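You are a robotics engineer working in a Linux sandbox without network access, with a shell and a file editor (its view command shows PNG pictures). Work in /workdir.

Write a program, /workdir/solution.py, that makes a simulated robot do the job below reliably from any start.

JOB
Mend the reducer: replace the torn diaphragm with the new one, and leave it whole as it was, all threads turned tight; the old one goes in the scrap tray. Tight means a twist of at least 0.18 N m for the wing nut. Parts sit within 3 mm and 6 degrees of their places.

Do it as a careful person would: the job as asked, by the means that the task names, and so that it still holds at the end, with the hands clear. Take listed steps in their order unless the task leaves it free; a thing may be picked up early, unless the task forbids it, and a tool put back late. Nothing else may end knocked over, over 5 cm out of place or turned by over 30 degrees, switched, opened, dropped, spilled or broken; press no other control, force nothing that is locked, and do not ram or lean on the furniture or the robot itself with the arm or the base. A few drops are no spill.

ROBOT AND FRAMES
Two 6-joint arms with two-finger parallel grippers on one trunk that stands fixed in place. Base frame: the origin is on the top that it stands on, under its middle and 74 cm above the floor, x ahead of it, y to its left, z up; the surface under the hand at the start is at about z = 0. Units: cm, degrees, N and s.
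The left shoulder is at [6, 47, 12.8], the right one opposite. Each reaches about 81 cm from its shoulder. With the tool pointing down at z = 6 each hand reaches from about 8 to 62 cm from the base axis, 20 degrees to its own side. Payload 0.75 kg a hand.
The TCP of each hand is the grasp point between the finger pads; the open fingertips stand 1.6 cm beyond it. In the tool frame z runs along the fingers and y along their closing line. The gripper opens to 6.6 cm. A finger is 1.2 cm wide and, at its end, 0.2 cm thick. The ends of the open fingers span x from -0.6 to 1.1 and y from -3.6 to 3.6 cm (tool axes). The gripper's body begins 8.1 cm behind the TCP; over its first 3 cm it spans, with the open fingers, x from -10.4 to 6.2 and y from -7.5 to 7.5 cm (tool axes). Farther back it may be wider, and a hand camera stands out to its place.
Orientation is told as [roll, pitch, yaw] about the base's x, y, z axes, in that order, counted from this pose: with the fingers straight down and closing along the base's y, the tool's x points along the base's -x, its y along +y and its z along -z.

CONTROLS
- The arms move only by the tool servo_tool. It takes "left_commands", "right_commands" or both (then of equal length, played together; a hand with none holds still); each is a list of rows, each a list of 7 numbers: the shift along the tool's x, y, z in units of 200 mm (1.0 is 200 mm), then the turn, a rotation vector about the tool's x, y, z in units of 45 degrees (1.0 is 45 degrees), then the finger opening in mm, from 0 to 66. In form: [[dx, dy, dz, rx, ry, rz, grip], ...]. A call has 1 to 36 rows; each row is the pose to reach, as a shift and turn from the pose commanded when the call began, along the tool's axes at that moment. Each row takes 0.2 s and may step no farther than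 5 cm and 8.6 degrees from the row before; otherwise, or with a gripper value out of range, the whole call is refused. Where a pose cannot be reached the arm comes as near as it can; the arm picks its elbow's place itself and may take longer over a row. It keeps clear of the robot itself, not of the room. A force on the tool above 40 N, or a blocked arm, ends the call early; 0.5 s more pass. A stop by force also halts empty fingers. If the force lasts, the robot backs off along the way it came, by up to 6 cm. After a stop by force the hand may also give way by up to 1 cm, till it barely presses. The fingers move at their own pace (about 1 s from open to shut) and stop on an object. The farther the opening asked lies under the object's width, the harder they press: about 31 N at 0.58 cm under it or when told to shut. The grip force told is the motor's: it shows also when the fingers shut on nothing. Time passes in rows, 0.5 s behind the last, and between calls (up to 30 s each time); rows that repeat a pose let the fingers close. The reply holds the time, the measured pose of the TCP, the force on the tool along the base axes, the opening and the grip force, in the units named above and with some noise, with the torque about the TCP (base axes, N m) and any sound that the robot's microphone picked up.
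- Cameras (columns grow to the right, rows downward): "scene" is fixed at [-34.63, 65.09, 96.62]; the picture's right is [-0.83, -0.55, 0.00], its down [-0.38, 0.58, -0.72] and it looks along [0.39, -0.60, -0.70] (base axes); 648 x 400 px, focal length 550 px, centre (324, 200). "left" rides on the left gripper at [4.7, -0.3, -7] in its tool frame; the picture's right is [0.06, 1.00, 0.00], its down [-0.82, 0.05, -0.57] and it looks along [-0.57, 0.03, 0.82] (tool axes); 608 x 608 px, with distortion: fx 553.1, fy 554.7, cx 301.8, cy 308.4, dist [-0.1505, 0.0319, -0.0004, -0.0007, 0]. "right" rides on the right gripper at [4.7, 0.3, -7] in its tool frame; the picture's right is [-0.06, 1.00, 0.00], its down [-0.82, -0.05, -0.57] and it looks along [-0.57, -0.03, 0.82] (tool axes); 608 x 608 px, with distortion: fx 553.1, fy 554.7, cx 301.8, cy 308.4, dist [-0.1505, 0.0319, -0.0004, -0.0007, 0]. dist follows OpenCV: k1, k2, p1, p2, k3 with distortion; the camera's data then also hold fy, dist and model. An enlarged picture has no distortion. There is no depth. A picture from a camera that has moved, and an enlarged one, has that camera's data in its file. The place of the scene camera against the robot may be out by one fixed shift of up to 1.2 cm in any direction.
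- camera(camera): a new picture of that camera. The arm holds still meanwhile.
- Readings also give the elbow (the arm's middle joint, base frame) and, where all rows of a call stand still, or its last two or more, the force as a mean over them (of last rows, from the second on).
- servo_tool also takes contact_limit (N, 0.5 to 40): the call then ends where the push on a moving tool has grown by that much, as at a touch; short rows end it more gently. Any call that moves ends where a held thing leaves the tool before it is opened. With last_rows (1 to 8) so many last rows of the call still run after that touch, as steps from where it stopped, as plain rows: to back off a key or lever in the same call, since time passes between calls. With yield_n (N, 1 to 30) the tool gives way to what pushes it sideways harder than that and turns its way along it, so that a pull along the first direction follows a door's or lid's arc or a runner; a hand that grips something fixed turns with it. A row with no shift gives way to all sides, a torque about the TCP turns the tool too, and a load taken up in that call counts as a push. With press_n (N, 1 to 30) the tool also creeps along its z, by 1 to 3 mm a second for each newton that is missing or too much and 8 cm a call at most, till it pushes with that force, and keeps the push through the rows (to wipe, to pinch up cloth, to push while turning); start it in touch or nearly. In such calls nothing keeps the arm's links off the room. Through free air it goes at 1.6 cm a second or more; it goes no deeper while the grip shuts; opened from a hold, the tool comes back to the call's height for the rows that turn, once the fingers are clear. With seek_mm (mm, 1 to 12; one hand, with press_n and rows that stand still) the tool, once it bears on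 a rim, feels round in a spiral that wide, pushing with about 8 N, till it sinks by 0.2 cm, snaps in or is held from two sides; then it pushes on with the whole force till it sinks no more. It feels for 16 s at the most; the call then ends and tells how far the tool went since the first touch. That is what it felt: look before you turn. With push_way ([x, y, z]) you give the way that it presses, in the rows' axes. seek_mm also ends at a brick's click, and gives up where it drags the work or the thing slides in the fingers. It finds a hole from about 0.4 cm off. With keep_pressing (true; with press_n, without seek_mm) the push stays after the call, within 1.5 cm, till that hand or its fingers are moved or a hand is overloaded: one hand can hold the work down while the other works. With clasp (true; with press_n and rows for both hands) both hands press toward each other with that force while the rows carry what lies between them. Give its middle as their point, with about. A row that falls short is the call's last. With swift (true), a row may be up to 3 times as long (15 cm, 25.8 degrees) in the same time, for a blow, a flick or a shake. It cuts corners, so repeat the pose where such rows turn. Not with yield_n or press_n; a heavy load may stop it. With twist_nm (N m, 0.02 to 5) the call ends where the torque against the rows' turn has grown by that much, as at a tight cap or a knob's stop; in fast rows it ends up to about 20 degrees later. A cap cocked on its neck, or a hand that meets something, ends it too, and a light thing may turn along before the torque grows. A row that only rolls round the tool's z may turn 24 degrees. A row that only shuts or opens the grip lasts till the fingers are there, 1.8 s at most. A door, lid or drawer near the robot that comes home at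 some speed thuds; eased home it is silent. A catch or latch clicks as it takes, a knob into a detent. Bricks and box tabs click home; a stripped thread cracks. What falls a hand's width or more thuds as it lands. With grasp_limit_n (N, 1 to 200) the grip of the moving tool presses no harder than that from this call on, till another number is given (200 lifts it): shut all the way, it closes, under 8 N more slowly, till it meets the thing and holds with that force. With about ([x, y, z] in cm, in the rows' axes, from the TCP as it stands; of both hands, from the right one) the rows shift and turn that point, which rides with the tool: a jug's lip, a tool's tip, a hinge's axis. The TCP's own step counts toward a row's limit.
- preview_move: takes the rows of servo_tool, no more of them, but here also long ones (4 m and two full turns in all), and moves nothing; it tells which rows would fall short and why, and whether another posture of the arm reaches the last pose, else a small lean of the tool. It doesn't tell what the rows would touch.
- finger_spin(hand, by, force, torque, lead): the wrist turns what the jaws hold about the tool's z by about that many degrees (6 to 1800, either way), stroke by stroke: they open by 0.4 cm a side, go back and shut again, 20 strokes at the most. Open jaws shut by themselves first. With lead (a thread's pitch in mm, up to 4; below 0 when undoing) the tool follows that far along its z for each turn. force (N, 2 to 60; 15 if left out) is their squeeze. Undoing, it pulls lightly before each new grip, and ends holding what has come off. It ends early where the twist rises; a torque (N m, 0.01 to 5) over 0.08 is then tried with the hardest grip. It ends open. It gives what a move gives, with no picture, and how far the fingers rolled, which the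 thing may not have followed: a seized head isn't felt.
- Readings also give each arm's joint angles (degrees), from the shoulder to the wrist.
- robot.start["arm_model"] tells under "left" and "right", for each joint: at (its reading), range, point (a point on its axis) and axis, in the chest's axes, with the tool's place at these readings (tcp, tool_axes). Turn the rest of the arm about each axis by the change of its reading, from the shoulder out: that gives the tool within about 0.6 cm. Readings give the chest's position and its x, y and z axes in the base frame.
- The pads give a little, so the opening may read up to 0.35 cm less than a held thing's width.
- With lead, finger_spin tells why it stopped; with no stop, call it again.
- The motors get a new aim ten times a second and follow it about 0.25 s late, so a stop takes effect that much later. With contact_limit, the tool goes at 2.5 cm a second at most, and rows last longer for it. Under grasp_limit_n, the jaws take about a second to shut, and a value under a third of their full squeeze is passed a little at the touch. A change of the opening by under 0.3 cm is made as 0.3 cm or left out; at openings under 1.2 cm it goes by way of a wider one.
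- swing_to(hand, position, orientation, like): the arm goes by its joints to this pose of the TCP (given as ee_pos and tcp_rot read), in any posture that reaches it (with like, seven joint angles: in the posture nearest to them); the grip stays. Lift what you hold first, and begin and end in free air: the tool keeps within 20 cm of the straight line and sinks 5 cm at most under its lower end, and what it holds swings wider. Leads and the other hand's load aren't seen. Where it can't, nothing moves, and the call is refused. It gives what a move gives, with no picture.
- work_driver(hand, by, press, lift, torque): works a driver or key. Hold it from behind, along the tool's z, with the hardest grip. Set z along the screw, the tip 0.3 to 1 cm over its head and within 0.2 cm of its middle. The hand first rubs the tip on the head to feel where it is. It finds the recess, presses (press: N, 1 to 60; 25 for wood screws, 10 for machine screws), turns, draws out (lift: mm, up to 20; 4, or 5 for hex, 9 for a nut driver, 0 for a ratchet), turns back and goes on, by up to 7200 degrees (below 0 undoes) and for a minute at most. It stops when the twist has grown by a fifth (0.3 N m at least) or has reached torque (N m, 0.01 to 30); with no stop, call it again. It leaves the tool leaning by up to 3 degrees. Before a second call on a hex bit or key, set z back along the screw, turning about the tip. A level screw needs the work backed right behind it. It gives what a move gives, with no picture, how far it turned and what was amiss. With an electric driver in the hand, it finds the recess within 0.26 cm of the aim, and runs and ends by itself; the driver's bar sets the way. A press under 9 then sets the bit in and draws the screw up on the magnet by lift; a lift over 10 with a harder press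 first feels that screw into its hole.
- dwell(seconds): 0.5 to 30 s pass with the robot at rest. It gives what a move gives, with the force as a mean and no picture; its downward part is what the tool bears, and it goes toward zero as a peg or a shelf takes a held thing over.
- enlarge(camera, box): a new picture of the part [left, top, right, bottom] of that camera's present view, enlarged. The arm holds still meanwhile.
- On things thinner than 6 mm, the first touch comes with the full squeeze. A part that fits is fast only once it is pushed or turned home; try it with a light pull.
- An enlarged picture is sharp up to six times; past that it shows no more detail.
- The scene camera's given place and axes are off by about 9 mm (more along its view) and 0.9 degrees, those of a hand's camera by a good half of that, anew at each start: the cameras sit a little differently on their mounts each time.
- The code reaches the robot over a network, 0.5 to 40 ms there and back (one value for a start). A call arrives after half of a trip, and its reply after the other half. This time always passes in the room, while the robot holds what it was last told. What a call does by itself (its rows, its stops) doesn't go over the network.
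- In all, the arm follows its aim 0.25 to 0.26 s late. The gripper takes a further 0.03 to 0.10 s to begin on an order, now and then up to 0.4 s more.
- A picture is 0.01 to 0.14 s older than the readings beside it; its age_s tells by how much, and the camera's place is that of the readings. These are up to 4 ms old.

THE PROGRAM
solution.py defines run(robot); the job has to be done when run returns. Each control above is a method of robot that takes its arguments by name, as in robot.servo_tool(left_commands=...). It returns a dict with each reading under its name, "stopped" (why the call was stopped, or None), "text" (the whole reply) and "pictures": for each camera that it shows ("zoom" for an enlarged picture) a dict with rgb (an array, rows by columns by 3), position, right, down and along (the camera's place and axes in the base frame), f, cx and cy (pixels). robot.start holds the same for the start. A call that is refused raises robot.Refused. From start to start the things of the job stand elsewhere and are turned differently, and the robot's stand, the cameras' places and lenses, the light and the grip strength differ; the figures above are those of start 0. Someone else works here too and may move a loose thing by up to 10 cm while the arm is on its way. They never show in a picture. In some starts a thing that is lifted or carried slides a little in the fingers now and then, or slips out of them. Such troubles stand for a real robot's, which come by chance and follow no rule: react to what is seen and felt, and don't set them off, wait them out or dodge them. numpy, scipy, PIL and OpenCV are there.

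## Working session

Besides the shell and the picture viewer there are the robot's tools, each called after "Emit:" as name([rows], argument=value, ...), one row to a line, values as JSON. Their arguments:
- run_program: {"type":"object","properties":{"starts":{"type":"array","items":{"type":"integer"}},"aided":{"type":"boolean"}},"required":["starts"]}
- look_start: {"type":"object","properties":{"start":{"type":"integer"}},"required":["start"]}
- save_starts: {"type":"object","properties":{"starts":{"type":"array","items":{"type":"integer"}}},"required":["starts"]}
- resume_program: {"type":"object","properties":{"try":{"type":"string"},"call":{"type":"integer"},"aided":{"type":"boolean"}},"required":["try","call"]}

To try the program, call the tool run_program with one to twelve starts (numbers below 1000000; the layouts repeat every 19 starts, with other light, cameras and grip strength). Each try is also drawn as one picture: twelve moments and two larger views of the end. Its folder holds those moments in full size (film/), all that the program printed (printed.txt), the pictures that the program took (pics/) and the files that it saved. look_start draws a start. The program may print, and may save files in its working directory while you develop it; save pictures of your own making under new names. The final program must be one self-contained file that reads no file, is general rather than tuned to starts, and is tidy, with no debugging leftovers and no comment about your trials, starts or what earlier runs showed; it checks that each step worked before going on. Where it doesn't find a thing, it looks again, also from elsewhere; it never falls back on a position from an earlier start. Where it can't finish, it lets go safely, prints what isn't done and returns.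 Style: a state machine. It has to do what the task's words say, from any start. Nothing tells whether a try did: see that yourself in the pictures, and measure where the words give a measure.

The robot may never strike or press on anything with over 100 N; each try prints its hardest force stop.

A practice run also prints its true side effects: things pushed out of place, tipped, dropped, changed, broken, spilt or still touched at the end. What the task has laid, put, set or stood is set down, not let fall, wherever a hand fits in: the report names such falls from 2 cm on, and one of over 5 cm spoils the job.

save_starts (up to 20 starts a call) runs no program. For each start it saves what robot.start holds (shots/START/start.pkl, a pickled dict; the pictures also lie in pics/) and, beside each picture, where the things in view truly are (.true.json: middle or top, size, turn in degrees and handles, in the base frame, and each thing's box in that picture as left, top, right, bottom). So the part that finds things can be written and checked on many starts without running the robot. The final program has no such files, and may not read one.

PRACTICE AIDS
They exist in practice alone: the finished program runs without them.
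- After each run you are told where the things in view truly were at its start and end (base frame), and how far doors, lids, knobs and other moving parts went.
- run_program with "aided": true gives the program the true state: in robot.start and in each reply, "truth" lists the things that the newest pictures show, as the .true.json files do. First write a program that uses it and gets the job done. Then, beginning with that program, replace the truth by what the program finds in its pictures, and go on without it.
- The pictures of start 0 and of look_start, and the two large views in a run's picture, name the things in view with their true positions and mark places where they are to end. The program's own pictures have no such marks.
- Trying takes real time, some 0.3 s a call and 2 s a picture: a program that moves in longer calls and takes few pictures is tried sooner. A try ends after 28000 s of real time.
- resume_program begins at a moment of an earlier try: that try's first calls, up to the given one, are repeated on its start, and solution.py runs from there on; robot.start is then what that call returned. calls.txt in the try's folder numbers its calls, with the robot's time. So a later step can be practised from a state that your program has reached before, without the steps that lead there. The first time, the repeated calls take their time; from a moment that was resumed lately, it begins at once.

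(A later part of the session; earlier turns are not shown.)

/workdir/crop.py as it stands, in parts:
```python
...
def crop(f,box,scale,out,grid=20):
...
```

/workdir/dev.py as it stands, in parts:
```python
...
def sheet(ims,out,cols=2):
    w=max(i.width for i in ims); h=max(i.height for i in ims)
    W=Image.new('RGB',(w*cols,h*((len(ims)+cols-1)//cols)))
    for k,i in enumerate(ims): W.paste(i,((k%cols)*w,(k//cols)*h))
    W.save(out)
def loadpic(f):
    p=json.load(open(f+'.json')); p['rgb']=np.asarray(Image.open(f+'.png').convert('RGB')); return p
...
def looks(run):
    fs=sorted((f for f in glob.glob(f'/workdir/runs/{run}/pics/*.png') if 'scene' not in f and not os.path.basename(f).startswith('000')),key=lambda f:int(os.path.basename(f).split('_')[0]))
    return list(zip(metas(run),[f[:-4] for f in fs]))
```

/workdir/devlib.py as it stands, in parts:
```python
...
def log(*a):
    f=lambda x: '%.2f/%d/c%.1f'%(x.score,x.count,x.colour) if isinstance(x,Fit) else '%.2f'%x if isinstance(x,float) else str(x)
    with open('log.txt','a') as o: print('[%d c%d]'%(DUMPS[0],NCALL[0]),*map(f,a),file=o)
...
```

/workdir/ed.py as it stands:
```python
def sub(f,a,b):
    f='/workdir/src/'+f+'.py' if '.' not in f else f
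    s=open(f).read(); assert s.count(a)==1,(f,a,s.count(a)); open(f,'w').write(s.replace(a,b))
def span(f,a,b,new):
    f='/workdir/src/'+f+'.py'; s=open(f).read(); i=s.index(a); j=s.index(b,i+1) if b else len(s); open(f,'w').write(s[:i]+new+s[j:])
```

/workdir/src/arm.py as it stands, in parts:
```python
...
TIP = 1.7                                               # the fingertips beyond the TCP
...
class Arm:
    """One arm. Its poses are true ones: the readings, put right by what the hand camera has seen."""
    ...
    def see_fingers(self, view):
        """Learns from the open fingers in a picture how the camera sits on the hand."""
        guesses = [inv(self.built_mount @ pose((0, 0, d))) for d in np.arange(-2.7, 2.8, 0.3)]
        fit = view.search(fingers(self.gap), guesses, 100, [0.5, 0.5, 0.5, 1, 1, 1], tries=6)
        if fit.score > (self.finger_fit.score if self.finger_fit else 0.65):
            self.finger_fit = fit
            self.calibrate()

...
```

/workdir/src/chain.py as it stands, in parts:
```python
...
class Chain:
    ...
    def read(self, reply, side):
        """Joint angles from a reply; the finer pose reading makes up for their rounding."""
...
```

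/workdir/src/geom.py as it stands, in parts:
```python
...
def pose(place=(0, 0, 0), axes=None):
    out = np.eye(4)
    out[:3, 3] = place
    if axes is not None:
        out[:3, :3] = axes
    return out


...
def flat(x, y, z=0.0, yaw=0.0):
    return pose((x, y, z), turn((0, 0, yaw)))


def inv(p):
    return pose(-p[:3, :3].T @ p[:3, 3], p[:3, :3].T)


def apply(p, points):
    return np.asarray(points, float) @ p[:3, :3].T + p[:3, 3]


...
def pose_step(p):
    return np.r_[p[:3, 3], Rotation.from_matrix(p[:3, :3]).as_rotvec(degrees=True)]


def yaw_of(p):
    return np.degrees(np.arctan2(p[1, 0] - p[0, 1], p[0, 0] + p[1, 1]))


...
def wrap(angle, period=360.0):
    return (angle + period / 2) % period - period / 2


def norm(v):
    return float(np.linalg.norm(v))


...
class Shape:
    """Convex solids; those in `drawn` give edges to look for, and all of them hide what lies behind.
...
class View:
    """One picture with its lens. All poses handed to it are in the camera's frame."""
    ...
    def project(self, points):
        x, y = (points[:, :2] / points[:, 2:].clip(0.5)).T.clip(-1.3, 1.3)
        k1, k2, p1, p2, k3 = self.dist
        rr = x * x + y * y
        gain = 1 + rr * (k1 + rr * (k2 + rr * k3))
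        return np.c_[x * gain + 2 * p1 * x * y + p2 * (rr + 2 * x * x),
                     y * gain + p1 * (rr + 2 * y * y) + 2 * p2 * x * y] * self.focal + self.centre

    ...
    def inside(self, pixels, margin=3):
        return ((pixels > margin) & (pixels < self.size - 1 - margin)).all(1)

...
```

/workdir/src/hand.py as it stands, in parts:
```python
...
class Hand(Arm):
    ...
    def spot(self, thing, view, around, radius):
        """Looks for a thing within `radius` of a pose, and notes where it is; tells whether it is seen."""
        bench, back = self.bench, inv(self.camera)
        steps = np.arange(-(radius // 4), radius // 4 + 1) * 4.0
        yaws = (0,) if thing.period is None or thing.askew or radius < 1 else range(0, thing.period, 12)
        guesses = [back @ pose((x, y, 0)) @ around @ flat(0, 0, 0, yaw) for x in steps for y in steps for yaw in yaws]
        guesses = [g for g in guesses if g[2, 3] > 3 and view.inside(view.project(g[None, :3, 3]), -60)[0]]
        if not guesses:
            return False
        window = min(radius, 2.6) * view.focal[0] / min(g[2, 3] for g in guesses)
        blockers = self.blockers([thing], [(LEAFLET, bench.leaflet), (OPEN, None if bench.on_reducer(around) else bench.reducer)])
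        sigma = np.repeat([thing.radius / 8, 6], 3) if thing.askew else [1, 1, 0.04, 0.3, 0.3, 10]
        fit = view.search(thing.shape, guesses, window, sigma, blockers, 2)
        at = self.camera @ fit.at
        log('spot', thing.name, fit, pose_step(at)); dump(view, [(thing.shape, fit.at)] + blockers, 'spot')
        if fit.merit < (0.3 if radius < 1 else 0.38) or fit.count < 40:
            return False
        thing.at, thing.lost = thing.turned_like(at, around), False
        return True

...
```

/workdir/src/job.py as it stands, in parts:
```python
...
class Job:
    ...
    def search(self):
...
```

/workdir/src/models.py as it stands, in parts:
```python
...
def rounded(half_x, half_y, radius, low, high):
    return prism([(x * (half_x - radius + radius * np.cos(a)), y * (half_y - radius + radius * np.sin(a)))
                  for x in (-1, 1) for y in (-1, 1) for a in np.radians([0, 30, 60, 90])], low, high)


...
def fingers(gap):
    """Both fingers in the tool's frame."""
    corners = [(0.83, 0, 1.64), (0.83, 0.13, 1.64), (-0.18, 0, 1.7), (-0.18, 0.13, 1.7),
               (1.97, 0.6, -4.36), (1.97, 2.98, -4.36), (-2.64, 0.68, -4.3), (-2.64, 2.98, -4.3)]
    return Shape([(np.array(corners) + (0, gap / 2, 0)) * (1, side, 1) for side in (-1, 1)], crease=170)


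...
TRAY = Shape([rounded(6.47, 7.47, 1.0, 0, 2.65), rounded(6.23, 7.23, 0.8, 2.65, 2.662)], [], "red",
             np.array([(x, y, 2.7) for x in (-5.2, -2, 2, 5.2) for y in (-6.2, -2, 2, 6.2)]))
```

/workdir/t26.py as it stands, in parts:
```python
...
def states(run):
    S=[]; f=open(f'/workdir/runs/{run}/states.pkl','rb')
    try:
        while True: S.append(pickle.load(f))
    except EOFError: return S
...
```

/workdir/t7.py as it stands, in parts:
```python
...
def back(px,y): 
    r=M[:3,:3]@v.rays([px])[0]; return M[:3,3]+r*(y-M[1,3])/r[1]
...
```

View /workdir/tmp/m.png

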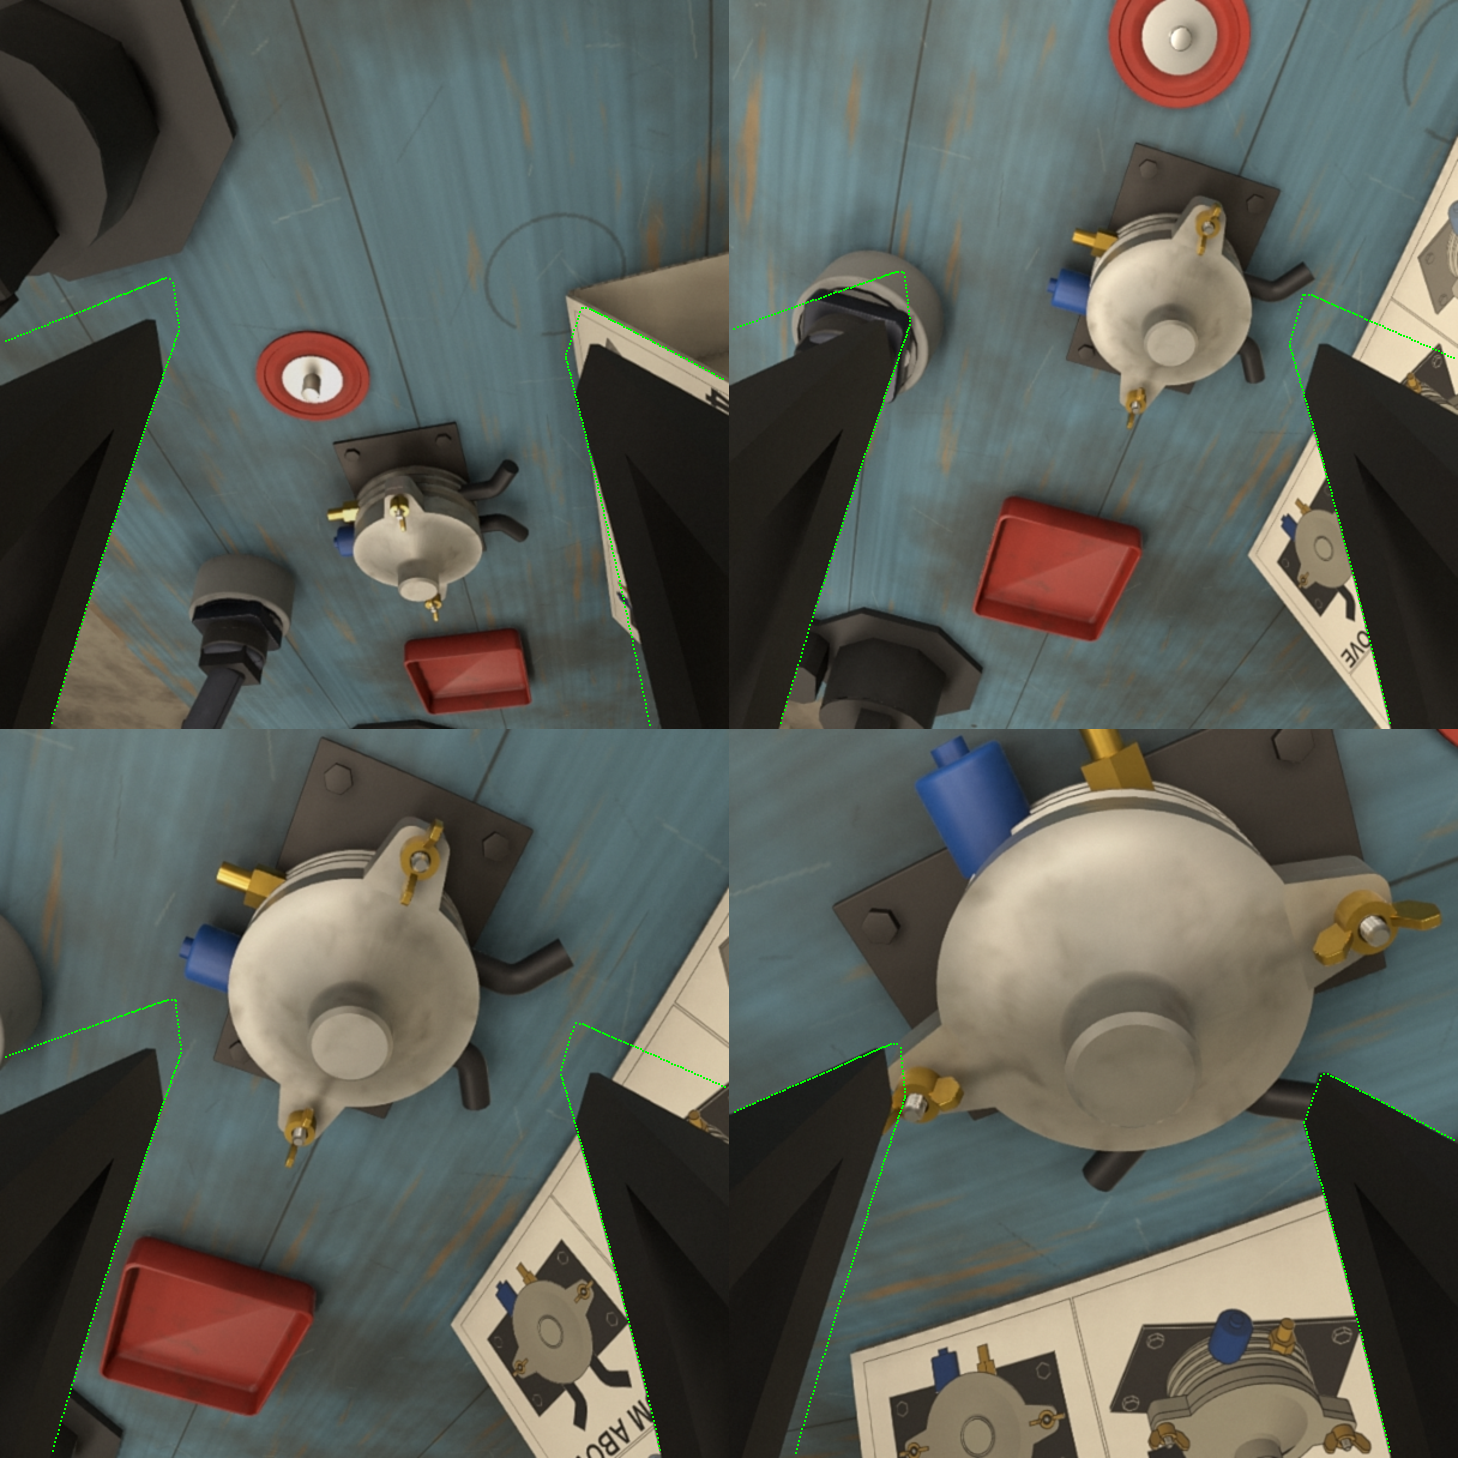

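```bash
cd /workdir && cat > t28.py <<'E'
from dev import *
from job import *
import time
np.set_printoptions(suppress=True,precision=2,linewidth=220)
runs=sorted(os.path.basename(r) for r in glob.glob('runs/04[2]*')+glob.glob('runs/039*')+glob.glob('runs/037*'))
for run in runs:
    r=type('R',(),{})(); r.start=pickle.load(open(f'runs/{run}/calls.pkl','rb'))[1]
    L=looks(run)
    for side in('left','right'):
        S=[(m,f) for m,f in L if m['side']==side and m['stage']=='SURVEY'][:8]
        if not S: continue
        a=Arm(r,side); o=[[],[]]; T=0; best=None
        for m,f in S[::2]:
            view=View(loadpic(f))
            guesses=[inv(a.built_mount@pose((0,0,d))) for d in np.arange(-2.7,2.8,0.3)]
            fit=view.search(fingers(m['gap']),guesses,100,[0.5,0.5,0.5,1,1,1],tries=6); o[0].append(fit.score)
            t=time.time()
            guesses=[inv(a.built_mount@pose(p)) for p in itertools.product((-1,0,1),(-1,0,1),np.arange(-2.7,2.8,0.3))]
            fit=view.search(fingers(m['gap']),guesses,60,[0.5,0.5,0.5,1,1,1],tries=12); o[1].append(fit.score); T=time.time()-t
            if best is None or fit.score>best.score: best=fit
        print(run[-3:],side[0],np.array(o[0]),np.array(o[1]),pose_step(inv(a.built_mount)@inv(best.at)),'cal',S[-1][0]['errors'][9:12],'%.1fs'%T,flush=True)
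E
python3 t28.py > tmp/t28.txt 2>&1 &
cat > t27.py <<'E'
from dev import *
from job import *
from t26 import states
import re,time
np.set_printoptions(suppress=True,precision=2,linewidth=220)
def cases(runs):
    for run in runs:
        ns=[(int(m[1]),m[2]) for m in re.finditer(r'\[(\d+) c\d+\] spot scrap tray (.*)',open(f'runs/{run}/log.txt').read())]
        L={m['n']:(m,f) for m,f in looks(run)}
        red=states(run)[-1]['reducer']
        for n,txt in ns:
            if n in L: yield run,n,red@flat(0,-31),*L[n]
patch=np.array([(x,y,2.7) for x in(-5.6,-2,2,5.6) for y in(-6.6,-2,2,6.6)])
halo=[(x*7.4,y,0) for x in(-1,1) for y in(-6,-2,2,6)]+[(x,y*8.4,0) for y in(-1,1) for x in(-5,-1.7,1.7,5)]
V={'old':(TRAY,12,4),'old4':(TRAY,4,8),
   'halo':(Shape([rounded(6.47,7.47,1,0,2.7),rounded(6.23,7.23,.8,2.7,2.712)],[],'red',patch,halo),4,8),
   'single':(Shape([rounded(6.47,7.47,1,0,2.7)],[],'red',patch,halo),4,8),
   'single6':(Shape([rounded(6.47,7.47,1,0,2.7)],[],'red',patch,halo),6,4)}
if __name__=='__main__':
  R={k:[] for k in V}; rng=np.random.default_rng(0)
  for run,n,ref,m,f in cases(['042_start242','042_start247','042_start241','042_start243','039_start222','042_start250','039_start223','039_start227','042_start244','042_start251']):
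    view=View(loadpic(f)); cam=m['tool']@m['mount']; back=inv(cam)
    around=flat(*(ref[:2,3]+rng.uniform(-2,2,2)),0,rng.uniform(0,180)); bl=[(fingers(m['gap']),inv(m['mount']))]; out=[]
    for k,(sh,ystep,tries) in V.items():
        G=[back@pose((x,y,0))@around@flat(0,0,0,yaw) for x in (-4,0,4) for y in (-4,0,4) for yaw in range(0,180,ystep)]
        fit=view.search(sh,G,2.6*view.focal[0]/min(g[2,3] for g in G),[1,1,.04,.3,.3,10],bl,2,tries)
        e=inv(ref)@cam@fit.at; R[k].append((fit.merit,norm(e[:2,3]),abs(wrap(yaw_of(e),180))))
        out.append('%.2f %.1f %3.0f |'%R[k][-1])
    print(run[-3:],n,*out,flush=True)
  for k,r in R.items():
      r=np.array(r); print(k,'merit min/10%/med',np.percentile(r[:,0],[0,10,50]),'bad',((r[:,1]>1)|(r[:,2]>8)).sum(),'low',(r[:,0]<.38).sum())
E
python3 t27.py; wait; cat tmp/t28.txt
```

```text
242 20 0.41 1.0  90 | 0.71 0.6   0 | 0.58 0.6   0 | 0.61 2.1   0 | 0.61 2.1   0 |
242 33 0.38 0.3   1 | 0.66 0.4   0 | 0.55 0.4   0 | 0.62 0.5   0 | 0.62 0.5   0 |
242 34 0.59 0.4   0 | 0.59 0.4   0 | 0.36 0.6   0 | 0.51 0.4   0 | 0.51 0.4   0 |
242 35 0.59 0.7   0 | 0.76 0.6   0 | 0.61 0.6   0 | 0.60 0.6   0 | 0.48 0.5   0 |
242 36 0.59 0.4   0 | 0.59 0.4   0 | 0.47 0.4   0 | 0.65 0.6   0 | 0.65 0.6   0 |
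242 37 0.70 0.4   0 | 0.70 0.4   0 | 0.57 0.4   0 | 0.59 0.4   0 | 0.35 1.0  90 |
242 38 0.31 0.4   3 | 0.68 0.4   0 | 0.55 0.4   0 | 0.63 0.4   0 | 0.62 0.4   0 |
242 43 0.56 0.5   0 | 0.66 0.5   0 | 0.54 0.5   0 | 0.57 0.5   0 | 0.57 0.5   0 |
242 44 0.64 0.5   0 | 0.64 0.5   0 | 0.51 0.5   0 | 0.56 0.5   0 | 0.56 0.5   0 |
242 45 0.50 1.1   0 | 0.45 0.3   0 | 0.37 0.4   0 | 0.58 0.5   0 | 0.58 0.5   0 |
242 46 0.43 0.2   0 | 0.43 0.2   0 | 0.28 0.2   0 | 0.35 0.2   0 | 0.18 3.0  90 |
242 47 0.68 0.3   0 | 0.68 0.3   0 | 0.55 0.4   0 | 0.60 0.4   0 | 0.60 0.4   0 |
242 48 0.54 0.5   0 | 0.54 0.5   0 | 0.41 0.5   0 | 0.57 0.4   0 | 0.57 0.4   0 |
247 19 0.67 0.3   0 | 0.68 0.3   0 | 0.66 0.3   0 | 0.53 0.3   0 | 0.53 0.3   0 |
247 20 0.67 0.3   0 | 0.67 0.3   0 | 0.58 0.3   0 | 0.53 0.3   0 | 0.53 0.3   0 |
247 21 0.47 1.5  90 | 0.53 0.2   0 | 0.45 0.2   0 | 0.40 1.5  90 | 0.40 1.5  90 |
247 22 0.73 0.1   0 | 0.73 0.2   0 | 0.61 0.2   0 | 0.65 0.2   0 | 0.65 0.2   0 |
247 23 0.54 0.2   0 | 0.55 0.2   0 | 0.45 0.2   0 | 0.49 0.2   0 | 0.48 0.2   0 |
247 24 0.59 0.3   0 | 0.59 0.3   0 | 0.52 0.3   0 | 0.59 0.3   0 | 0.59 0.3   0 |
247 26 0.38 0.5   0 | 0.39 0.6   0 | 0.34 0.6   0 | 0.49 0.4   0 | 0.32 0.5   2 |
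247 39 0.44 1.1  90 | 0.50 0.3   0 | 0.44 0.3   0 | 0.45 0.4   0 | 0.53 0.4   0 |
247 44 0.69 0.2   0 | 0.69 0.2   0 | 0.58 0.2   0 | 0.57 0.2   0 | 0.57 0.2   0 |
241 19 0.28 1.9  90 | 0.40 0.6   0 | 0.23 0.6   2 | 0.32 0.5   0 | 0.24 1.8  88 |
241 20 0.69 0.4   0 | 0.69 0.4   0 | 0.59 0.4   0 | 0.53 0.3   0 | 0.53 0.3   0 |
241 21 0.27 0.6   5 | 0.41 0.6   0 | 0.30 0.4   0 | 0.40 0.6   0 | 0.35 1.7  90 |
241 34 0.67 0.3   0 | 0.67 0.4   0 | 0.49 0.3   0 | 0.58 0.2   0 | 0.58 0.2   0 |
241 39 0.39 0.4   2 | 0.63 0.5   0 | 0.51 0.5   0 | 0.62 0.5   0 | 0.62 0.5   0 |
243 19 0.79 0.4   0 | 0.79 0.4   0 | 0.68 0.4   0 | 0.56 0.3   0 | 0.56 0.3   0 |
243 32 0.30 0.4   3 | 0.41 0.7   0 | 0.44 0.5   0 | 0.44 1.5   0 | 0.37 0.4   1 |
243 37 0.55 0.6   0 | 0.55 0.6   0 | 0.50 0.6   0 | 0.48 0.6   0 | 0.48 0.6   0 |
222 19 0.31 0.4   2 | 0.52 0.5   0 | 0.48 1.8   0 | 0.42 2.0   0 | 0.42 2.0   0 |
222 32 0.21 0.8   3 | 0.35 0.6   0 | 0.35 0.7   0 | 0.54 0.2   0 | 0.56 0.5   0 |
222 37 0.25 0.6   3 | 0.34 0.5   0 | 0.40 1.7  90 | 0.35 0.8   0 | 0.36 0.7   0 |
250 19 0.48 1.2  90 | 0.76 0.4   0 | 0.60 0.4   0 | 0.57 0.4   0 | 0.57 0.4   0 |
250 32 0.47 0.6   0 | 0.47 0.6   0 | 0.39 0.6   0 | 0.62 0.3   0 | 0.62 0.3   0 |
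250 37 0.59 0.2   0 | 0.59 0.2   0 | 0.48 0.2   0 | 0.49 0.2   0 | 0.49 0.2   0 |
223 19 0.69 0.6   0 | 0.69 0.6   0 | 0.55 0.6   0 | 0.44 0.6   0 | 0.44 0.6   0 |
223 40 0.62 0.4   0 | 0.62 0.4   0 | 0.51 0.4   0 | 0.67 0.4   0 | 0.67 0.4   0 |
223 45 0.55 0.6   0 | 0.55 0.6   0 | 0.43 0.1   0 | 0.59 0.4   0 | 0.59 0.4   0 |
227 19 0.39 0.7   0 | 0.39 0.7   0 | 0.30 0.9   0 | 0.49 0.7   0 | 0.44 0.5   0 |
227 32 0.56 1.6  90 | 0.63 0.8   0 | 0.55 0.7   0 | 0.63 0.8   0 | 0.63 0.8   0 |
227 37 0.31 1.5  90 | 0.56 0.5   1 | 0.49 0.5   0 | 0.52 0.5   0 | 0.52 0.5   0 |
244 20 0.62 0.5   0 | 0.62 0.5   0 | 0.44 0.5   0 | 0.39 0.5   0 | 0.39 1.8  90 |
244 33 0.41 0.3   2 | 0.81 0.3   0 | 0.66 0.3   0 | 0.50 0.1   0 | 0.57 0.3   0 |
244 38 0.41 0.4   1 | 0.49 0.0   0 | 0.38 0.0   0 | 0.54 0.3   0 | 0.37 2.1   0 |
251 20 0.32 0.4   3 | 0.38 0.7   0 | 0.38 0.7   0 | 0.44 0.3   0 | 0.42 0.4   1 |
251 33 0.73 0.4   0 | 0.73 0.4   0 | 0.66 0.3   0 | 0.62 0.4   0 | 0.62 0.4   0 |
251 38 0.53 0.6   0 | 0.57 0.5   0 | 0.43 0.6   0 | 0.48 0.3   0 | 0.41 1.8   0 |
old merit min/10%/med [0.21 0.3  0.54] bad 8 low 10
old4 merit min/10%/med [0.34 0.4  0.59] bad 0 low 3
halo merit min/10%/med [0.23 0.35 0.49] bad 2 low 9
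single merit min/10%/med [0.32 0.4  0.54] bad 4 low 3
single6 merit min/10%/med [0.18 0.36 0.53] bad 10 low 8
201 l [0.86 0.85 0.82 0.88] [0.86 0.88 0.87 0.9 ] [ 1.03 -0.18  2.9  -0.24  0.16  0.03] cal [ 0.2   0.25 -0.01] 0.4s
201 r [0.86 0.84 0.82 0.86] [0.86 0.84 0.89 0.88] [ 1.07 -0.68  2.67 -0.34  0.51  0.57] cal [ 0.3   0.12 -0.48] 0.4s
202 l [0.87 0.86 0.87 0.86] [0.87 0.89 0.87 0.86] [ 0.92 -0.89  2.12 -0.37  0.68  0.92] cal [ 0.23 -0.36 -0.7 ] 0.4s
202 r [0.78 0.82 0.85 0.85] [0.89 0.82 0.89 0.88] [ 1.12 -1.01  2.37 -0.69  0.24  0.21] cal [ 0.47 -0.37 -0.67] 0.4s
204 l [0.86 0.83 0.79 0.88] [0.89 0.83 0.79 0.88] [-1.1  -0.6   2.62 -0.2  -0.25 -0.27] cal [-0.45  0.12 -0.03] 0.4s
204 r [0.87 0.91 0.88 0.9 ] [0.87 0.91 0.88 0.9 ] [ 0.01  0.1   0.63  1.23 -0.61 -0.29] cal [-0.05 -0.07  0.62] 0.4s
207 l [0.82 0.79 0.75 0.87] [0.82 0.79 0.79 0.87] [-0.15 -0.06 -0.56  1.55  0.    0.16] cal [-0.12 -0.21 -0.57] 0.4s
207 r [0.85 0.81 0.83 0.84] [0.9  0.81 0.89 0.89] [ 1.12 -0.53  2.7  -0.03  0.41  0.55] cal [0.5  0.22 0.02] 0.4s
208 l [0.85 0.82 0.8  0.85] [0.89 0.82 0.84 0.85] [-1.06 -0.86  2.76 -0.31 -0.28 -0.34] cal [-0.21 -0.09 -0.82] 0.4s
208 r [0.85 0.8  0.74 0.78] [0.85 0.88 0.88 0.86] [-0.91 -0.98  2.37 -0.5  -0.41 -0.49] cal [-0.21 -0.39 -0.38] 0.4s
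213 l [0.81 0.83 0.81 0.85] [0.86 0.87 0.84 0.85] [ 1.   -0.76  2.8  -0.17  0.7   0.97] cal [ 0.02  0.05 -1.11] 0.4s
213 r [0.84 0.87 0.86 0.85] [0.84 0.87 0.86 0.85] [-0.12  0.37  0.95  1.21 -0.22  0.25] cal [-0.17  0.24  0.94] 0.5s
215 l [0.87 0.83 0.88 0.9 ] [0.87 0.83 0.88 0.9 ] [ 0.24  0.28  0.38  1.57  0.2  -0.58] cal [0.31 0.1  0.36] 0.5s
215 r [0.87 0.89 0.84 0.84] [0.87 0.89 0.84 0.84] [-0.18 -0.    0.54  1.4  -0.15  0.46] cal [-0.24 -0.16  0.54] 0.4s
216 l [0.81 0.61 0.58 0.67] [0.86 0.87 0.87 0.88] [ 0.64 -0.54  0.52  0.97  0.12  0.02] cal [ 0.66 -0.65  0.49] 0.4s
216 r [0.8  0.8  0.76 0.71] [0.87 0.8  0.88 0.85] [ 1.27 -1.    2.71 -0.56  0.39  0.42] cal [ 0.42 -0.22 -1.  ] 0.4s
218 l [0.85 0.84 0.82 0.87] [0.86 0.87 0.86 0.87] [ 1.13 -0.8   2.83 -0.32  0.39  0.5 ] cal [ 0.37 -0.13 -0.51] 0.4s
218 r [0.85 0.81 0.83 0.84] [0.89 0.88 0.89 0.86] [ 1.03 -0.83  2.5  -0.52  0.39  0.39] cal [ 0.21 -0.03 -0.8 ] 0.4s
219 l [0.85 0.86 0.85 0.88] [0.89 0.86 0.85 0.88] [ 1.09 -0.64  2.94 -0.66  0.19  0.05] cal [ 0.23  0.14 -0.68] 0.4s
219 r [0.87 0.85 0.87 0.87] [0.87 0.85 0.87 0.87] [ 0.03  0.09 -0.14  2.03 -0.54 -0.29] cal [-0.03 -0.09 -0.14] 0.4s
220 l [0.81 0.59 0.59 0.87] [0.86 0.89 0.88 0.87] [ 1.07 -0.87  2.16 -0.3   0.35  0.47] cal [ 0.47 -0.34 -0.23] 0.4s
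220 r [0.83 0.82 0.8  0.82] [0.88 0.89 0.89 0.89] [ 0.93 -0.59  2.68 -0.38  0.34  0.31] cal [-0.02  0.37 -1.11] 0.4s
t34 l [0.85 0.84 0.84 0.88] [0.85 0.84 0.84 0.88] [ 0.53  0.22  0.41  1.38  0.5  -0.55] cal [0.63 0.08 0.4 ] 0.4s
t34 r [0.81 0.84 0.76 0.86] [0.81 0.84 0.76 0.86] [-0.12  0.4  -0.64  1.1  -0.44  0.53] cal [-0.2   0.26 -0.64] 0.4s
220 l [0.81 0.6  0.59 0.87] [0.86 0.88 0.87 0.87] [ 1.13 -0.91  2.42 -0.3   0.34  0.47] cal [ 0.47 -0.34 -0.23] 0.4s
220 r [0.82 0.81 0.8  0.82] [0.88 0.89 0.89 0.89] [ 0.99 -0.64  2.9  -0.37  0.33  0.31] cal [-0.01  0.37 -1.12] 0.4s
221 l [0.87 0.84 0.86 0.87] [0.87 0.84 0.86 0.87] [ 0.08 -0.19 -0.02  1.31  0.97 -0.13] cal [ 0.16 -0.34 -0.02] 0.4s
221 r [0.88 0.86 0.89 0.91] [0.88 0.86 0.89 0.91] [ 0.37  0.45  1.35  1.56 -0.61 -0.1 ] cal [0.31 0.3  1.33] 0.4s
222 l [0.87 0.84 0.88 0.88] [0.87 0.84 0.88 0.88] [-0.24 -0.02 -0.05  1.18  0.42 -0.55] cal [-0.17 -0.19 -0.06] 0.4s
222 r [0.86 0.83 0.84 0.87] [0.86 0.83 0.84 0.87] [ 0.37  0.4   0.98  1.18 -0.18 -0.07] cal [0.32 0.26 0.96] 0.4s
223 l [0.84 0.59 0.6  0.85] [0.84 0.81 0.85 0.88] [ 1.22 -1.17  1.97 -0.88  0.45  0.62] cal [ 0.59 -0.71 -0.9 ] 0.4s
223 r [0.83 0.84 0.84 0.85] [0.83 0.84 0.88 0.88] [ 0.98 -0.56  2.71 -0.47  0.35  0.28] cal [ 0.22  0.25 -0.34] 0.4s
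224 l [0.87 0.9  0.87 0.91] [0.87 0.9  0.87 0.91] [-0.23  0.49  1.16  1.26  0.3   0.34] cal [-0.19  0.31  1.13] 0.4s
224 r [0.84 0.86 0.85 0.85] [0.84 0.86 0.85 0.85] [ 0.16  0.09 -0.15  0.75 -1.12 -0.19] cal [ 0.07 -0.06 -0.15] 0.4s
225 l [0.84 0.8  0.78 0.88] [0.84 0.8  0.78 0.88] [-0.61  0.53  0.24  1.37  0.14 -0.  ] cal [-0.55  0.35  0.22] 0.4s
225 r [0.83 0.82 0.79 0.82] [0.83 0.88 0.82 0.82] [-1.06 -0.41  3.1   0.21 -0.25 -0.43] cal [-0.13  0.59 -0.69] 0.4s
226 l [0.83 0.79 0.77 0.86] [0.83 0.79 0.77 0.89] [ 0.83 -0.2   3.01  0.08  0.05  0.12] cal [-0.32  0.12 -0.55] 0.4s
226 r [0.91 0.92 0.88 0.91] [0.91 0.92 0.88 0.91] [-0.19  0.06  1.2   1.12 -0.19  0.2 ] cal [-0.26 -0.1   1.18] 0.4s
227 l [0.85 0.87 0.82 0.87] [0.85 0.87 0.82 0.87] [-0.52  0.62  0.93  1.29  0.03  0.02] cal [-0.47  0.44  0.89] 0.4s
227 r [0.77 0.78 0.6  0.78] [0.85 0.88 0.85 0.87] [-0.87 -1.07  2.61 -0.21 -0.42 -0.61] cal [-0.15 -0.54 -0.26] 0.4s
228 l [0.85 0.88 0.82 0.9 ] [0.85 0.88 0.82 0.9 ] [-0.19  0.78  0.83  2.02 -0.22 -0.09] cal [-0.15  0.58  0.8 ] 0.4s
228 r [0.85 0.89 0.81 0.86] [0.85 0.89 0.81 0.86] [-0.66 -0.04  0.85  0.4  -1.03 -0.15] cal [-0.75 -0.08  0.85] 0.4s
229 l [0.84 0.83 0.78 0.81] [0.84 0.83 0.78 0.81] [-0.31  0.56  0.61  1.65 -0.02  0.07] cal [-0.26  0.37  0.59] 0.5s
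229 r [0.86 0.85 0.85 0.86] [0.86 0.85 0.9  0.9 ] [ 1.05 -0.49  2.71 -0.1   0.42  0.52] cal [ 0.39  0.31 -0.11] 0.4s
230 l [0.85 0.86 0.82 0.87] [0.85 0.86 0.82 0.87] [0.03 0.6  0.88 1.37 0.24 0.17] cal [0.06 0.43 0.84] 0.4s
230 r [0.83 0.9  0.88 0.76] [0.83 0.9  0.88 0.76] [-0.03 -0.09  0.89  1.41 -0.5  -0.12] cal [-0.08 -0.24  0.88] 0.4s
231 l [0.88 0.89 0.85 0.9 ] [0.88 0.89 0.85 0.9 ] [ 0.29  0.01  1.2   0.99  0.17 -0.07] cal [ 0.33 -0.14  1.18] 0.4s
231 r [0.81 0.86 0.82 0.85] [0.81 0.86 0.82 0.85] [-0.15  0.76 -0.2   1.57 -0.51 -0.21] cal [-0.21  0.58 -0.23] 0.4s
240 l [0.86 0.74 0.87 0.86] [0.86 0.85 0.87 0.86] [ 0.49 -0.16  0.92  0.96  1.05 -0.27] cal [ 0.57 -0.31  0.91] 0.4s
240 r [0.84 0.84 0.85 0.85] [0.84 0.87 0.85 0.87] [-0.88 -0.36  2.33 -0.56 -0.54 -0.54] cal [-0.44  0.14  0.54] 0.4s
241 l [0.84 0.83 0.86 0.88] [0.86 0.87 0.86 0.88] [ 0.21 -0.01  0.43  1.12  0.39  0.34] cal [ 0.22 -0.18  0.41] 0.4s
241 r [0.68 0.77 0.71 0.64] [0.91 0.85 0.9  0.91] [ 1.46 -0.91  2.14 -0.37  0.39  0.55] cal [ 0.88 -0.29 -0.81] 0.4s
242 l [0.84 0.75 0.74 0.84] [0.85 0.8  0.84 0.85] [ 0.15 -0.33 -0.54  0.89  0.66 -0.18] cal [ 0.26 -0.46 -0.55] 0.5s
242 r [0.81 0.82 0.81 0.82] [0.81 0.81 0.87 0.87] [ 1.07 -0.49  3.08 -0.21  0.57  0.65] cal [ 0.19  0.47 -0.35] 0.4s
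243 l [0.88 0.86 0.87 0.88] [0.89 0.86 0.87 0.88] [-0.2   0.    0.11  1.55  0.31  0.02] cal [-0.14 -0.17  0.09] 0.4s
243 r [0.89 0.47 0.44 0.61] [0.89 0.92 0.9  0.9 ] [-0.26 -0.44  1.42  1.29 -0.24 -0.03] cal [-0.29 -0.55  1.42] 0.4s
244 l [0.82 0.81 0.82 0.85] [0.82 0.81 0.82 0.85] [0.08 0.34 0.55 1.93 0.33 0.21] cal [0.13 0.17 0.53] 0.4s
244 r [0.85 0.84 0.83 0.83] [0.85 0.84 0.83 0.88] [ 1.02 -0.46  3.07  0.19  0.41  0.6 ] cal [ 0.22  0.44 -0.08] 0.4s
245 l [0.83 0.81 0.84 0.89] [0.83 0.81 0.84 0.89] [-0.04 -0.    0.8   1.51  0.42  0.29] cal [-0.01 -0.15  0.79] 0.4s
245 r [0.86 0.88 0.79 0.85] [0.86 0.88 0.79 0.85] [-0.35  0.19  0.49  1.71 -1.04  0.25] cal [-0.45  0.03  0.48] 0.4s
246 l [0.49 0.49 0.49 0.53] [0.86 0.84 0.81 0.87] [-0.18 -1.13 -0.51  0.75  0.03 -0.31] cal [-0.06 -1.12 -0.74] 0.4s
247 l [0.7  0.62 0.61 0.88] [0.85 0.8  0.84 0.88] [-0.1  -0.3   0.11  1.33  0.54  0.08] cal [-0.04 -0.44  0.1 ] 0.4s
247 r [0.82 0.83 0.77 0.8 ] [0.82 0.87 0.77 0.8 ] [-1.04 -0.66  2.93  0.32 -0.36 -0.62] cal [-0.27  0.06 -0.23] 0.4s
248 l [0.84 0.78 0.76 0.85] [0.88 0.78 0.85 0.88] [-1.16 -0.56  2.96 -0.24 -0.13 -0.08] cal [-0.3   0.38 -0.71] 0.4s
248 r [0.88 0.9  0.86 0.9 ] [0.88 0.9  0.86 0.9 ] [-0.17  0.23  0.66  1.95 -0.21 -0.32] cal [-0.21  0.07  0.65] 0.4s
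249 l [0.85 0.88 0.79 0.9 ] [0.85 0.88 0.79 0.9 ] [0.22 0.13 0.54 1.13 0.48 0.26] cal [ 0.26 -0.04  0.52] 0.4s
249 r [0.75 0.77 0.82 0.83] [0.85 0.82 0.88 0.88] [ 0.94 -0.96  2.61 -0.04  0.29  0.44] cal [ 0.19 -0.29 -0.38] 0.4s
250 l [0.86 0.87 0.79 0.89] [0.86 0.87 0.79 0.89] [0.17 0.53 0.87 1.42 0.45 0.23] cal [0.21 0.36 0.85] 0.4s
250 r [0.85 0.81 0.84 0.85] [0.85 0.81 0.88 0.85] [ 0.93 -0.61  2.69 -0.2   0.61  0.73] cal [ 0.36 -0.02  0.42] 0.4s
251 l [0.84 0.87 0.85 0.88] [0.84 0.87 0.85 0.88] [-0.09  0.19 -0.06  1.45  0.53 -0.  ] cal [-0.    0.02 -0.08] 0.4s
251 r [0.88 0.89 0.88 0.89] [0.88 0.89 0.88 0.89] [-0.28  0.45  0.12  1.58 -0.42 -0.31] cal [-0.32  0.29  0.1 ] 0.4s
```

```bash
cd /workdir && cat > t28.py <<'E'
from dev import *
from job import *
import time
np.set_printoptions(suppress=True,precision=2,linewidth=220)
runs=sorted(os.path.basename(r) for r in glob.glob('runs/04[2]*')+glob.glob('runs/039*')+glob.glob('runs/037*'))
allr=[]
for run in runs:
    r=type('R',(),{})(); r.start=pickle.load(open(f'runs/{run}/calls.pkl','rb'))[1]
    L=looks(run)
    for side in('left','right'):
        S=[(m,f) for m,f in L if m['side']==side and m['stage']=='SURVEY'][:8]
        if not S: continue
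        a=Arm(r,side); o=[]
        for m,f in S[::3]:
            view=View(loadpic(f)); shape=fingers(m['gap'])
            tips=[(0.8,s*m['gap']/2,TIP) for s in(-1,1)]
            guesses=[inv(a.built_mount@pose(p)) for p in itertools.product((-1,0,1),(-1,0,1),np.arange(-2.7,2.8,0.3))]
            guesses=[g for g in guesses if view.inside(view.project(apply(g,tips)),30).all()]
            fit=view.search(shape,guesses,50,[0.5,0.5,0.5,1,1,1],tries=12)
            e=pose_step(inv(a.built_mount)@inv(fit.at))[:3]-S[-1][0]['errors'][9:12]
            o.append((fit.score,fit.count,norm(e),view.inside(view.project(apply(fit.at,tips)),3).all()))
        allr+=o
        if any(x[2]>0.3 or x[0]<0.7 for x in o): print(run[-3:],side[0],len(guesses),np.array(o).ravel(),flush=True)
A=np.array(allr); print(len(A),A.min(0),A.max(0))
E
python3 t28.py
```

```text
213 [  0.76 239.     0.07   1.  ] [  0.92 313.     0.28   1.  ]
```

```bash
cd /workdir && cat t17.py; python3 t17.py 042_start242 516 531; python3 - <<'E'
import pickle
C,s=pickle.load(open('/workdir/runs/042_start242/calls.pkl','rb'))
for c in C:
    if c[0] in(523,527): print(c[0],{k:v for k,v in c[1].items() if 'commands' not in k},len(c[1]['left_commands']),{k:v for k,v in c[2].items() if 'right' not in k})
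E
grep -n -i "force" runs/042_start242/calls.txt | head -5; grep -l "passed its limit" runs/0[34]*/log.txt
```

```text
from dev import *
from arm import *
np.set_printoptions(suppress=True,precision=2,linewidth=220)
d=f'runs/{sys.argv[1]}'
C,start=pickle.load(open(d+'/calls.pkl','rb')); M=[]
f=open(d+'/meta.pkl','rb')
try:
    while True: M.append(pickle.load(f))
except EOFError: pass
class R: pass
r=R(); r.start=start; arms={s:Arm(r,s) for s in('left','right')}
lo,hi=int(sys.argv[2]),int(sys.argv[3]); prev={}
for n,k,rep,st in C:
    side='left' if 'left_commands' in k else 'right'; a=arms[side]; a.note(rep)
    if lo<=n<=hi:
        m=[m for m in M if m['side']==side and m['call']>hi]; m=m[0] if m else [m for m in M if m['side']==side][-1]
        a.errors=m['errors']; t=a.tool
        print(n,[f for f in st if f not in('send','play')][0][:8].ljust(8),t[:3,3],'tilt %.1f'%tilt_of(t@pose(axes=DOWN)),'dq',(a.q-prev[side])[:5],'F',a.force,a.gap,'S' if rep['stopped'] else '')
    prev[side]=a.q
516 set_grip [13.89  8.97  8.29] tilt 0.6 dq [-0.04 -0.01  0.01 -0.36 -0.17] F [-0.18 -2.47  1.  ] 4.0 
517 roll     [13.97  8.97  8.29] tilt 0.5 dq [-0.22  0.01 -0.02  0.26 -0.02] F [-1.2 -0.5 -0.7] 4.0 
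518 set_grip [13.96  8.96  8.31] tilt 0.5 dq [ 0.01 -0.02 -0.   -0.01 -0.02] F [-0.68  3.18 -1.29] 1.5 
519 roll     [13.66  8.94  8.29] tilt 0.3 dq [ 0.34 -0.01  0.04  0.18  0.1 ] F [-1.1 -2.4  2.4] 1.54 
520 set_grip [13.77  8.95  8.29] tilt 0.3 dq [-0.14  0.    0.01 -0.05 -0.06] F [-0.98  1.12  0.52] 4.03 
521 roll     [13.89  8.93  8.29] tilt 0.6 dq [-0.04 -0.   -0.   -0.22 -0.13] F [ 1.4 -3.5  1.7] 4.03 
522 set_grip [13.89  8.94  8.27] tilt 0.6 dq [-0.   -0.02  0.06  0.   -0.08] F [ 0.53 -1.33  0.85] 1.54 
523 roll     [13.73  8.99  8.27] tilt 0.4 dq [ 0.05  0.04 -0.04  0.3   0.32] F [-1.6  0.5  1.7] 1.5 
524 set_grip [13.86  8.95  8.27] tilt 0.5 dq [ 0.01 -0.01  0.   -0.38 -0.19] F [-0.65  0.42 -0.4 ] 4.0 
525 roll     [13.91  8.99  8.27] tilt 0.6 dq [-0.11  0.    0.02  0.1   0.04] F [-0.2  0.3 -1.1] 4.0 
526 set_grip [13.96  8.98  8.29] tilt 0.7 dq [-0.01 -0.   -0.04 -0.12  0.01] F [-0.03  1.18 -0.85] 1.5 
527 roll     [13.71  8.89  8.32] tilt 0.5 dq [ 0.34 -0.12  0.09  0.1  -0.17] F [ 1.4 -0.4  1.6] 1.5 S
528 relax    [13.73  8.9   8.35] tilt 0.3 dq [-0.11  0.01 -0.06  0.15  0.1 ] F [-0.76  2.44 -3.53] 1.5 
529 set_grip [13.74  8.91  8.35] tilt 0.4 dq [ 0.01  0.    0.   -0.05  0.03] F [ 0.59 -1.69  0.76] 2.59 
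530 move     [13.81  8.76 12.09] tilt 0.8 dq [-0.05 -2.83 -3.89  0.02  6.1 ] F [-0.2  0.8 -6.6] 2.59 
523 {'twist_nm': 0.15} 18 {'stopped': None, 'time': 960.5, 'left_ee_pos': [14.93, 10.93, 8.49], 'left_tcp_rot': [-1.9, 0.8, 165.3], 'left_contact_force': [-1.6, 0.5, 1.7], 'left_wrist_torque': [0.01, 0.07, 0.06], 'left_finger_gap': 1.5, 'left_finger_force': 1.2, 'left_joint angles': [77.0, 9.0, 0.0, 106.7, -1.8, 65.5, -116.9], 'left_elbow': [8.39, 36.7, 41.48], "left joints allow a turn about the tool's z of": [50.0, -290.0], 'chest position': [0.02, -0.0, 12.81], 'chest axes': [[1.0, 0.0, 0.0], [0.0, 1.0, 0.0], [0.0, 0.0, 1.0]]}
527 {'twist_nm': 0.15} 18 {'stopped': 'stopped in row 14 (left hand): the force on the tool passed its limit at 40 N (the readings are from after the stop); the commanded pose is now the measured one', 'time': 969.4, 'left_ee_pos': [14.9, 10.83, 8.55], 'left_tcp_rot': [0.6, 2.0, -125.6], 'left_contact_force': [1.4, -0.4, 1.6], 'left_wrist_torque': [-0.01, 0.01, -0.07], 'left_finger_gap': 1.5, 'left_finger_force': 0.0, 'left_joint angles': [77.2, 8.9, 0.0, 106.8, -2.1, 65.2, -47.5], 'left_elbow': [8.3, 36.69, 41.52], "left joints allow a turn about the tool's z of": [120.0, -220.0], 'chest position': [0.02, -0.0, 12.81], 'chest axes': [[1.0, 0.0, 0.0], [0.0, 1.0, 0.0], [0.0, 0.0, 1.0]], 'stops so far': '1, the hardest at 40 N', 'stopped in row 14 (left hand)': 'the force on the tool passed its limit at 40 N (the readings are from after the stop); the commanded pose is now the measured one'}
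runs/042_start242/log.txt
```

```bash
cd /workdir && python3 - <<'E'
from ed import *
sub('arm','''        guesses = [inv(self.built_mount @ pose((0, 0, d))) for d in np.arange(-2.7, 2.8, 0.3)]
        fit = view.search(fingers(self.gap), guesses, 100, [0.5, 0.5, 0.5, 1, 1, 1], tries=6)
''','''        tips = [(0.8, side * self.gap / 2, TIP) for side in (-1, 1)]
        shifts = itertools.product((-1, 0, 1), (-1, 0, 1), np.arange(-2.7, 2.8, 0.3))
        guesses = [inv(self.built_mount @ pose(shift)) for shift in shifts]
        guesses = [g for g in guesses if view.inside(view.project(apply(g, tips)), 30).all()]
        fit = view.search(fingers(self.gap), guesses, 50, [0.5, 0.5, 0.5, 1, 1, 1], tries=12)
''')
sub('arm','''        if fit.score > (self.finger_fit.score if self.finger_fit else 0.65):''','''        if fit.count > 200 and fit.score > (self.finger_fit.score if self.finger_fit else 0.65):''')
sub('hand','''range(0, thing.period, 12)
''','''range(0, thing.period, 12 if thing.radius < 2 else 4)
''')
sub('hand','''fit = view.search(thing.shape, guesses, window, sigma, blockers, 2)''','''fit = view.search(thing.shape, guesses, window, sigma, blockers, 2, 8)''')
E
for r in runs/039* runs/042*; do echo -n "${r: -3}: "; grep " turns " $r/log.txt | awk '{printf "%s/%s ",$4,$5}'; echo -n " | "; grep " tighten " $r/log.txt | awk '{ if ($5>0.15) printf "%s ",$5; else if (p>0.15) printf "| "; p=$5}'; echo; done
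python3 - <<'E'
import sys; sys.path.insert(0,'/workdir')
from dev import *
ims=[]
for m,f in looks('042_start242'):
    if m['n'] in(79,91,99,101):
        im=Image.open(f+'.png'); ims.append(im.crop((150,60,450,360)).resize((700,700),Image.BICUBIC)); print(m['n'],m['side'])
sheet(ims,'/workdir/tmp/m.png',2)
E
```

```text
220: 0.26/5.83 0.22/5.74  | 0.18 | 0.17 0.31 0.38 0.36 0.41 0.48 | 0.18 0.22 0.33 0.24 0.34 0.31 0.37 0.38 0.46 0.45 
221: 0.18/5.50 0.09/5.78  | 0.23 0.33 0.36 0.31 0.43 0.41 | 0.27 0.34 0.38 0.41 0.42 
222: 0.09/5.74 0.16/5.63  | 0.23 0.29 0.36 0.37 0.43 0.42 | 0.16 0.16 0.24 0.28 0.27 0.35 0.39 0.38 0.47 0.55 
223: 0.09/5.71  | 
224: 0.09/5.71 -0.35/5.75  | 0.18 | 0.19 0.22 0.33 0.40 0.45 0.48 | 0.23 0.27 0.29 0.39 0.36 0.42 0.43 
225: 0.25/5.74 -0.00/5.59  | 0.16 0.28 0.26 0.32 0.34 0.36 0.44 0.49 | 0.19 0.18 0.30 0.32 0.29 0.35 0.38 0.36 0.41 0.46 
226: 0.25/5.81 0.10/5.65  | 0.20 0.25 0.26 0.29 0.32 0.38 0.40 0.44 0.48 | 0.16 0.20 0.25 0.33 0.30 0.40 0.39 0.46 0.43 
227: 0.10/5.58 0.08/5.72  | 0.24 0.26 0.33 0.38 0.36 0.35 0.50 0.57 | 0.22 0.31 0.28 0.31 0.31 0.31 0.36 0.40 0.44 0.44 
228: 0.25/5.77 0.16/5.70  | 0.22 0.32 0.37 0.40 0.38 0.44 0.49 | 0.20 0.21 0.28 0.26 0.29 0.34 0.37 0.39 0.44 0.45 
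229: 0.26/5.70 0.08/5.71  | 0.18 0.21 0.26 0.25 0.33 0.38 0.41 0.41 | 0.21 0.23 0.26 0.23 0.29 0.29 0.32 0.36 0.46 0.47 
230: 0.22/5.57 0.23/5.62  | 0.26 0.32 0.31 0.32 0.36 0.34 0.44 0.44 0.18 | 0.19 0.27 0.32 0.34 0.38 0.39 0.39 0.45 0.45 
231: 0.10/5.70 0.21/5.70  | 0.18 | 0.19 0.31 0.41 0.42 | 0.27 0.36 0.38 0.43 0.41 
240: 0.27/5.73 0.11/5.78  | 0.16 | 0.19 0.20 0.35 0.38 0.36 0.37 0.38 0.40 0.42 0.39 0.54 0.52 | 0.19 0.26 0.32 0.38 0.45 0.44 
241: 0.09/5.71 0.09/5.84  | 0.16 0.20 0.24 0.37 0.37 0.50 0.44 | 0.17 | 0.18 0.20 0.35 0.36 0.44 0.47 
242: 1.50/5.77 0.10/5.54 0.52/5.77  | 0.17 0.31 0.37 0.43 0.45 | 0.16 0.17 0.28 0.30 0.29 0.31 0.39 0.40 0.40 0.40 0.47 0.51 
243: 0.21/5.75 0.10/5.64  | 0.22 0.33 0.41 0.44 | 0.24 0.25 0.38 0.38 0.38 0.42 0.48 
244: 0.25/5.52 0.25/5.73  | 0.26 0.35 0.36 0.36 0.40 0.47 0.45 | 0.28 0.37 0.39 0.44 0.42 
245: 0.19/5.79 0.24/5.69  | 0.19 0.23 0.27 0.38 0.41 0.44 | 0.29 0.29 0.23 0.33 0.33 0.45 0.46 
246:  | 
247: 0.08/5.71 0.10/5.66  | 0.16 | 0.23 0.20 0.25 0.28 0.32 0.31 0.35 0.40 0.40 0.42 0.48 | 0.19 0.31 0.38 0.37 0.36 0.42 0.41 
248: 0.23/5.65 0.08/5.69  | 0.16 0.31 0.35 0.37 0.44 0.41 | 0.24 0.26 0.25 0.30 0.32 0.34 0.28 0.31 0.38 0.41 0.47 
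249: 0.26/5.77 0.18/5.65  | 0.21 0.27 0.29 0.32 0.34 0.34 0.43 0.44 | 0.25 0.29 0.35 0.37 0.40 0.35 0.49 0.55 
250: 0.09/5.55 0.22/5.71  | 0.22 0.27 0.30 0.26 0.33 0.30 0.35 0.38 0.33 0.44 0.43 | 0.22 0.27 0.25 0.27 0.30 0.33 0.36 0.36 0.46 0.43 
251: 0.25/5.75 0.17/5.75  | 0.29 0.39 0.43 0.47 0.20 | 0.17 0.24 0.34 0.35 0.38 0.31 0.36 0.42 0.45 
79 left
91 right
99 left
101 left
```

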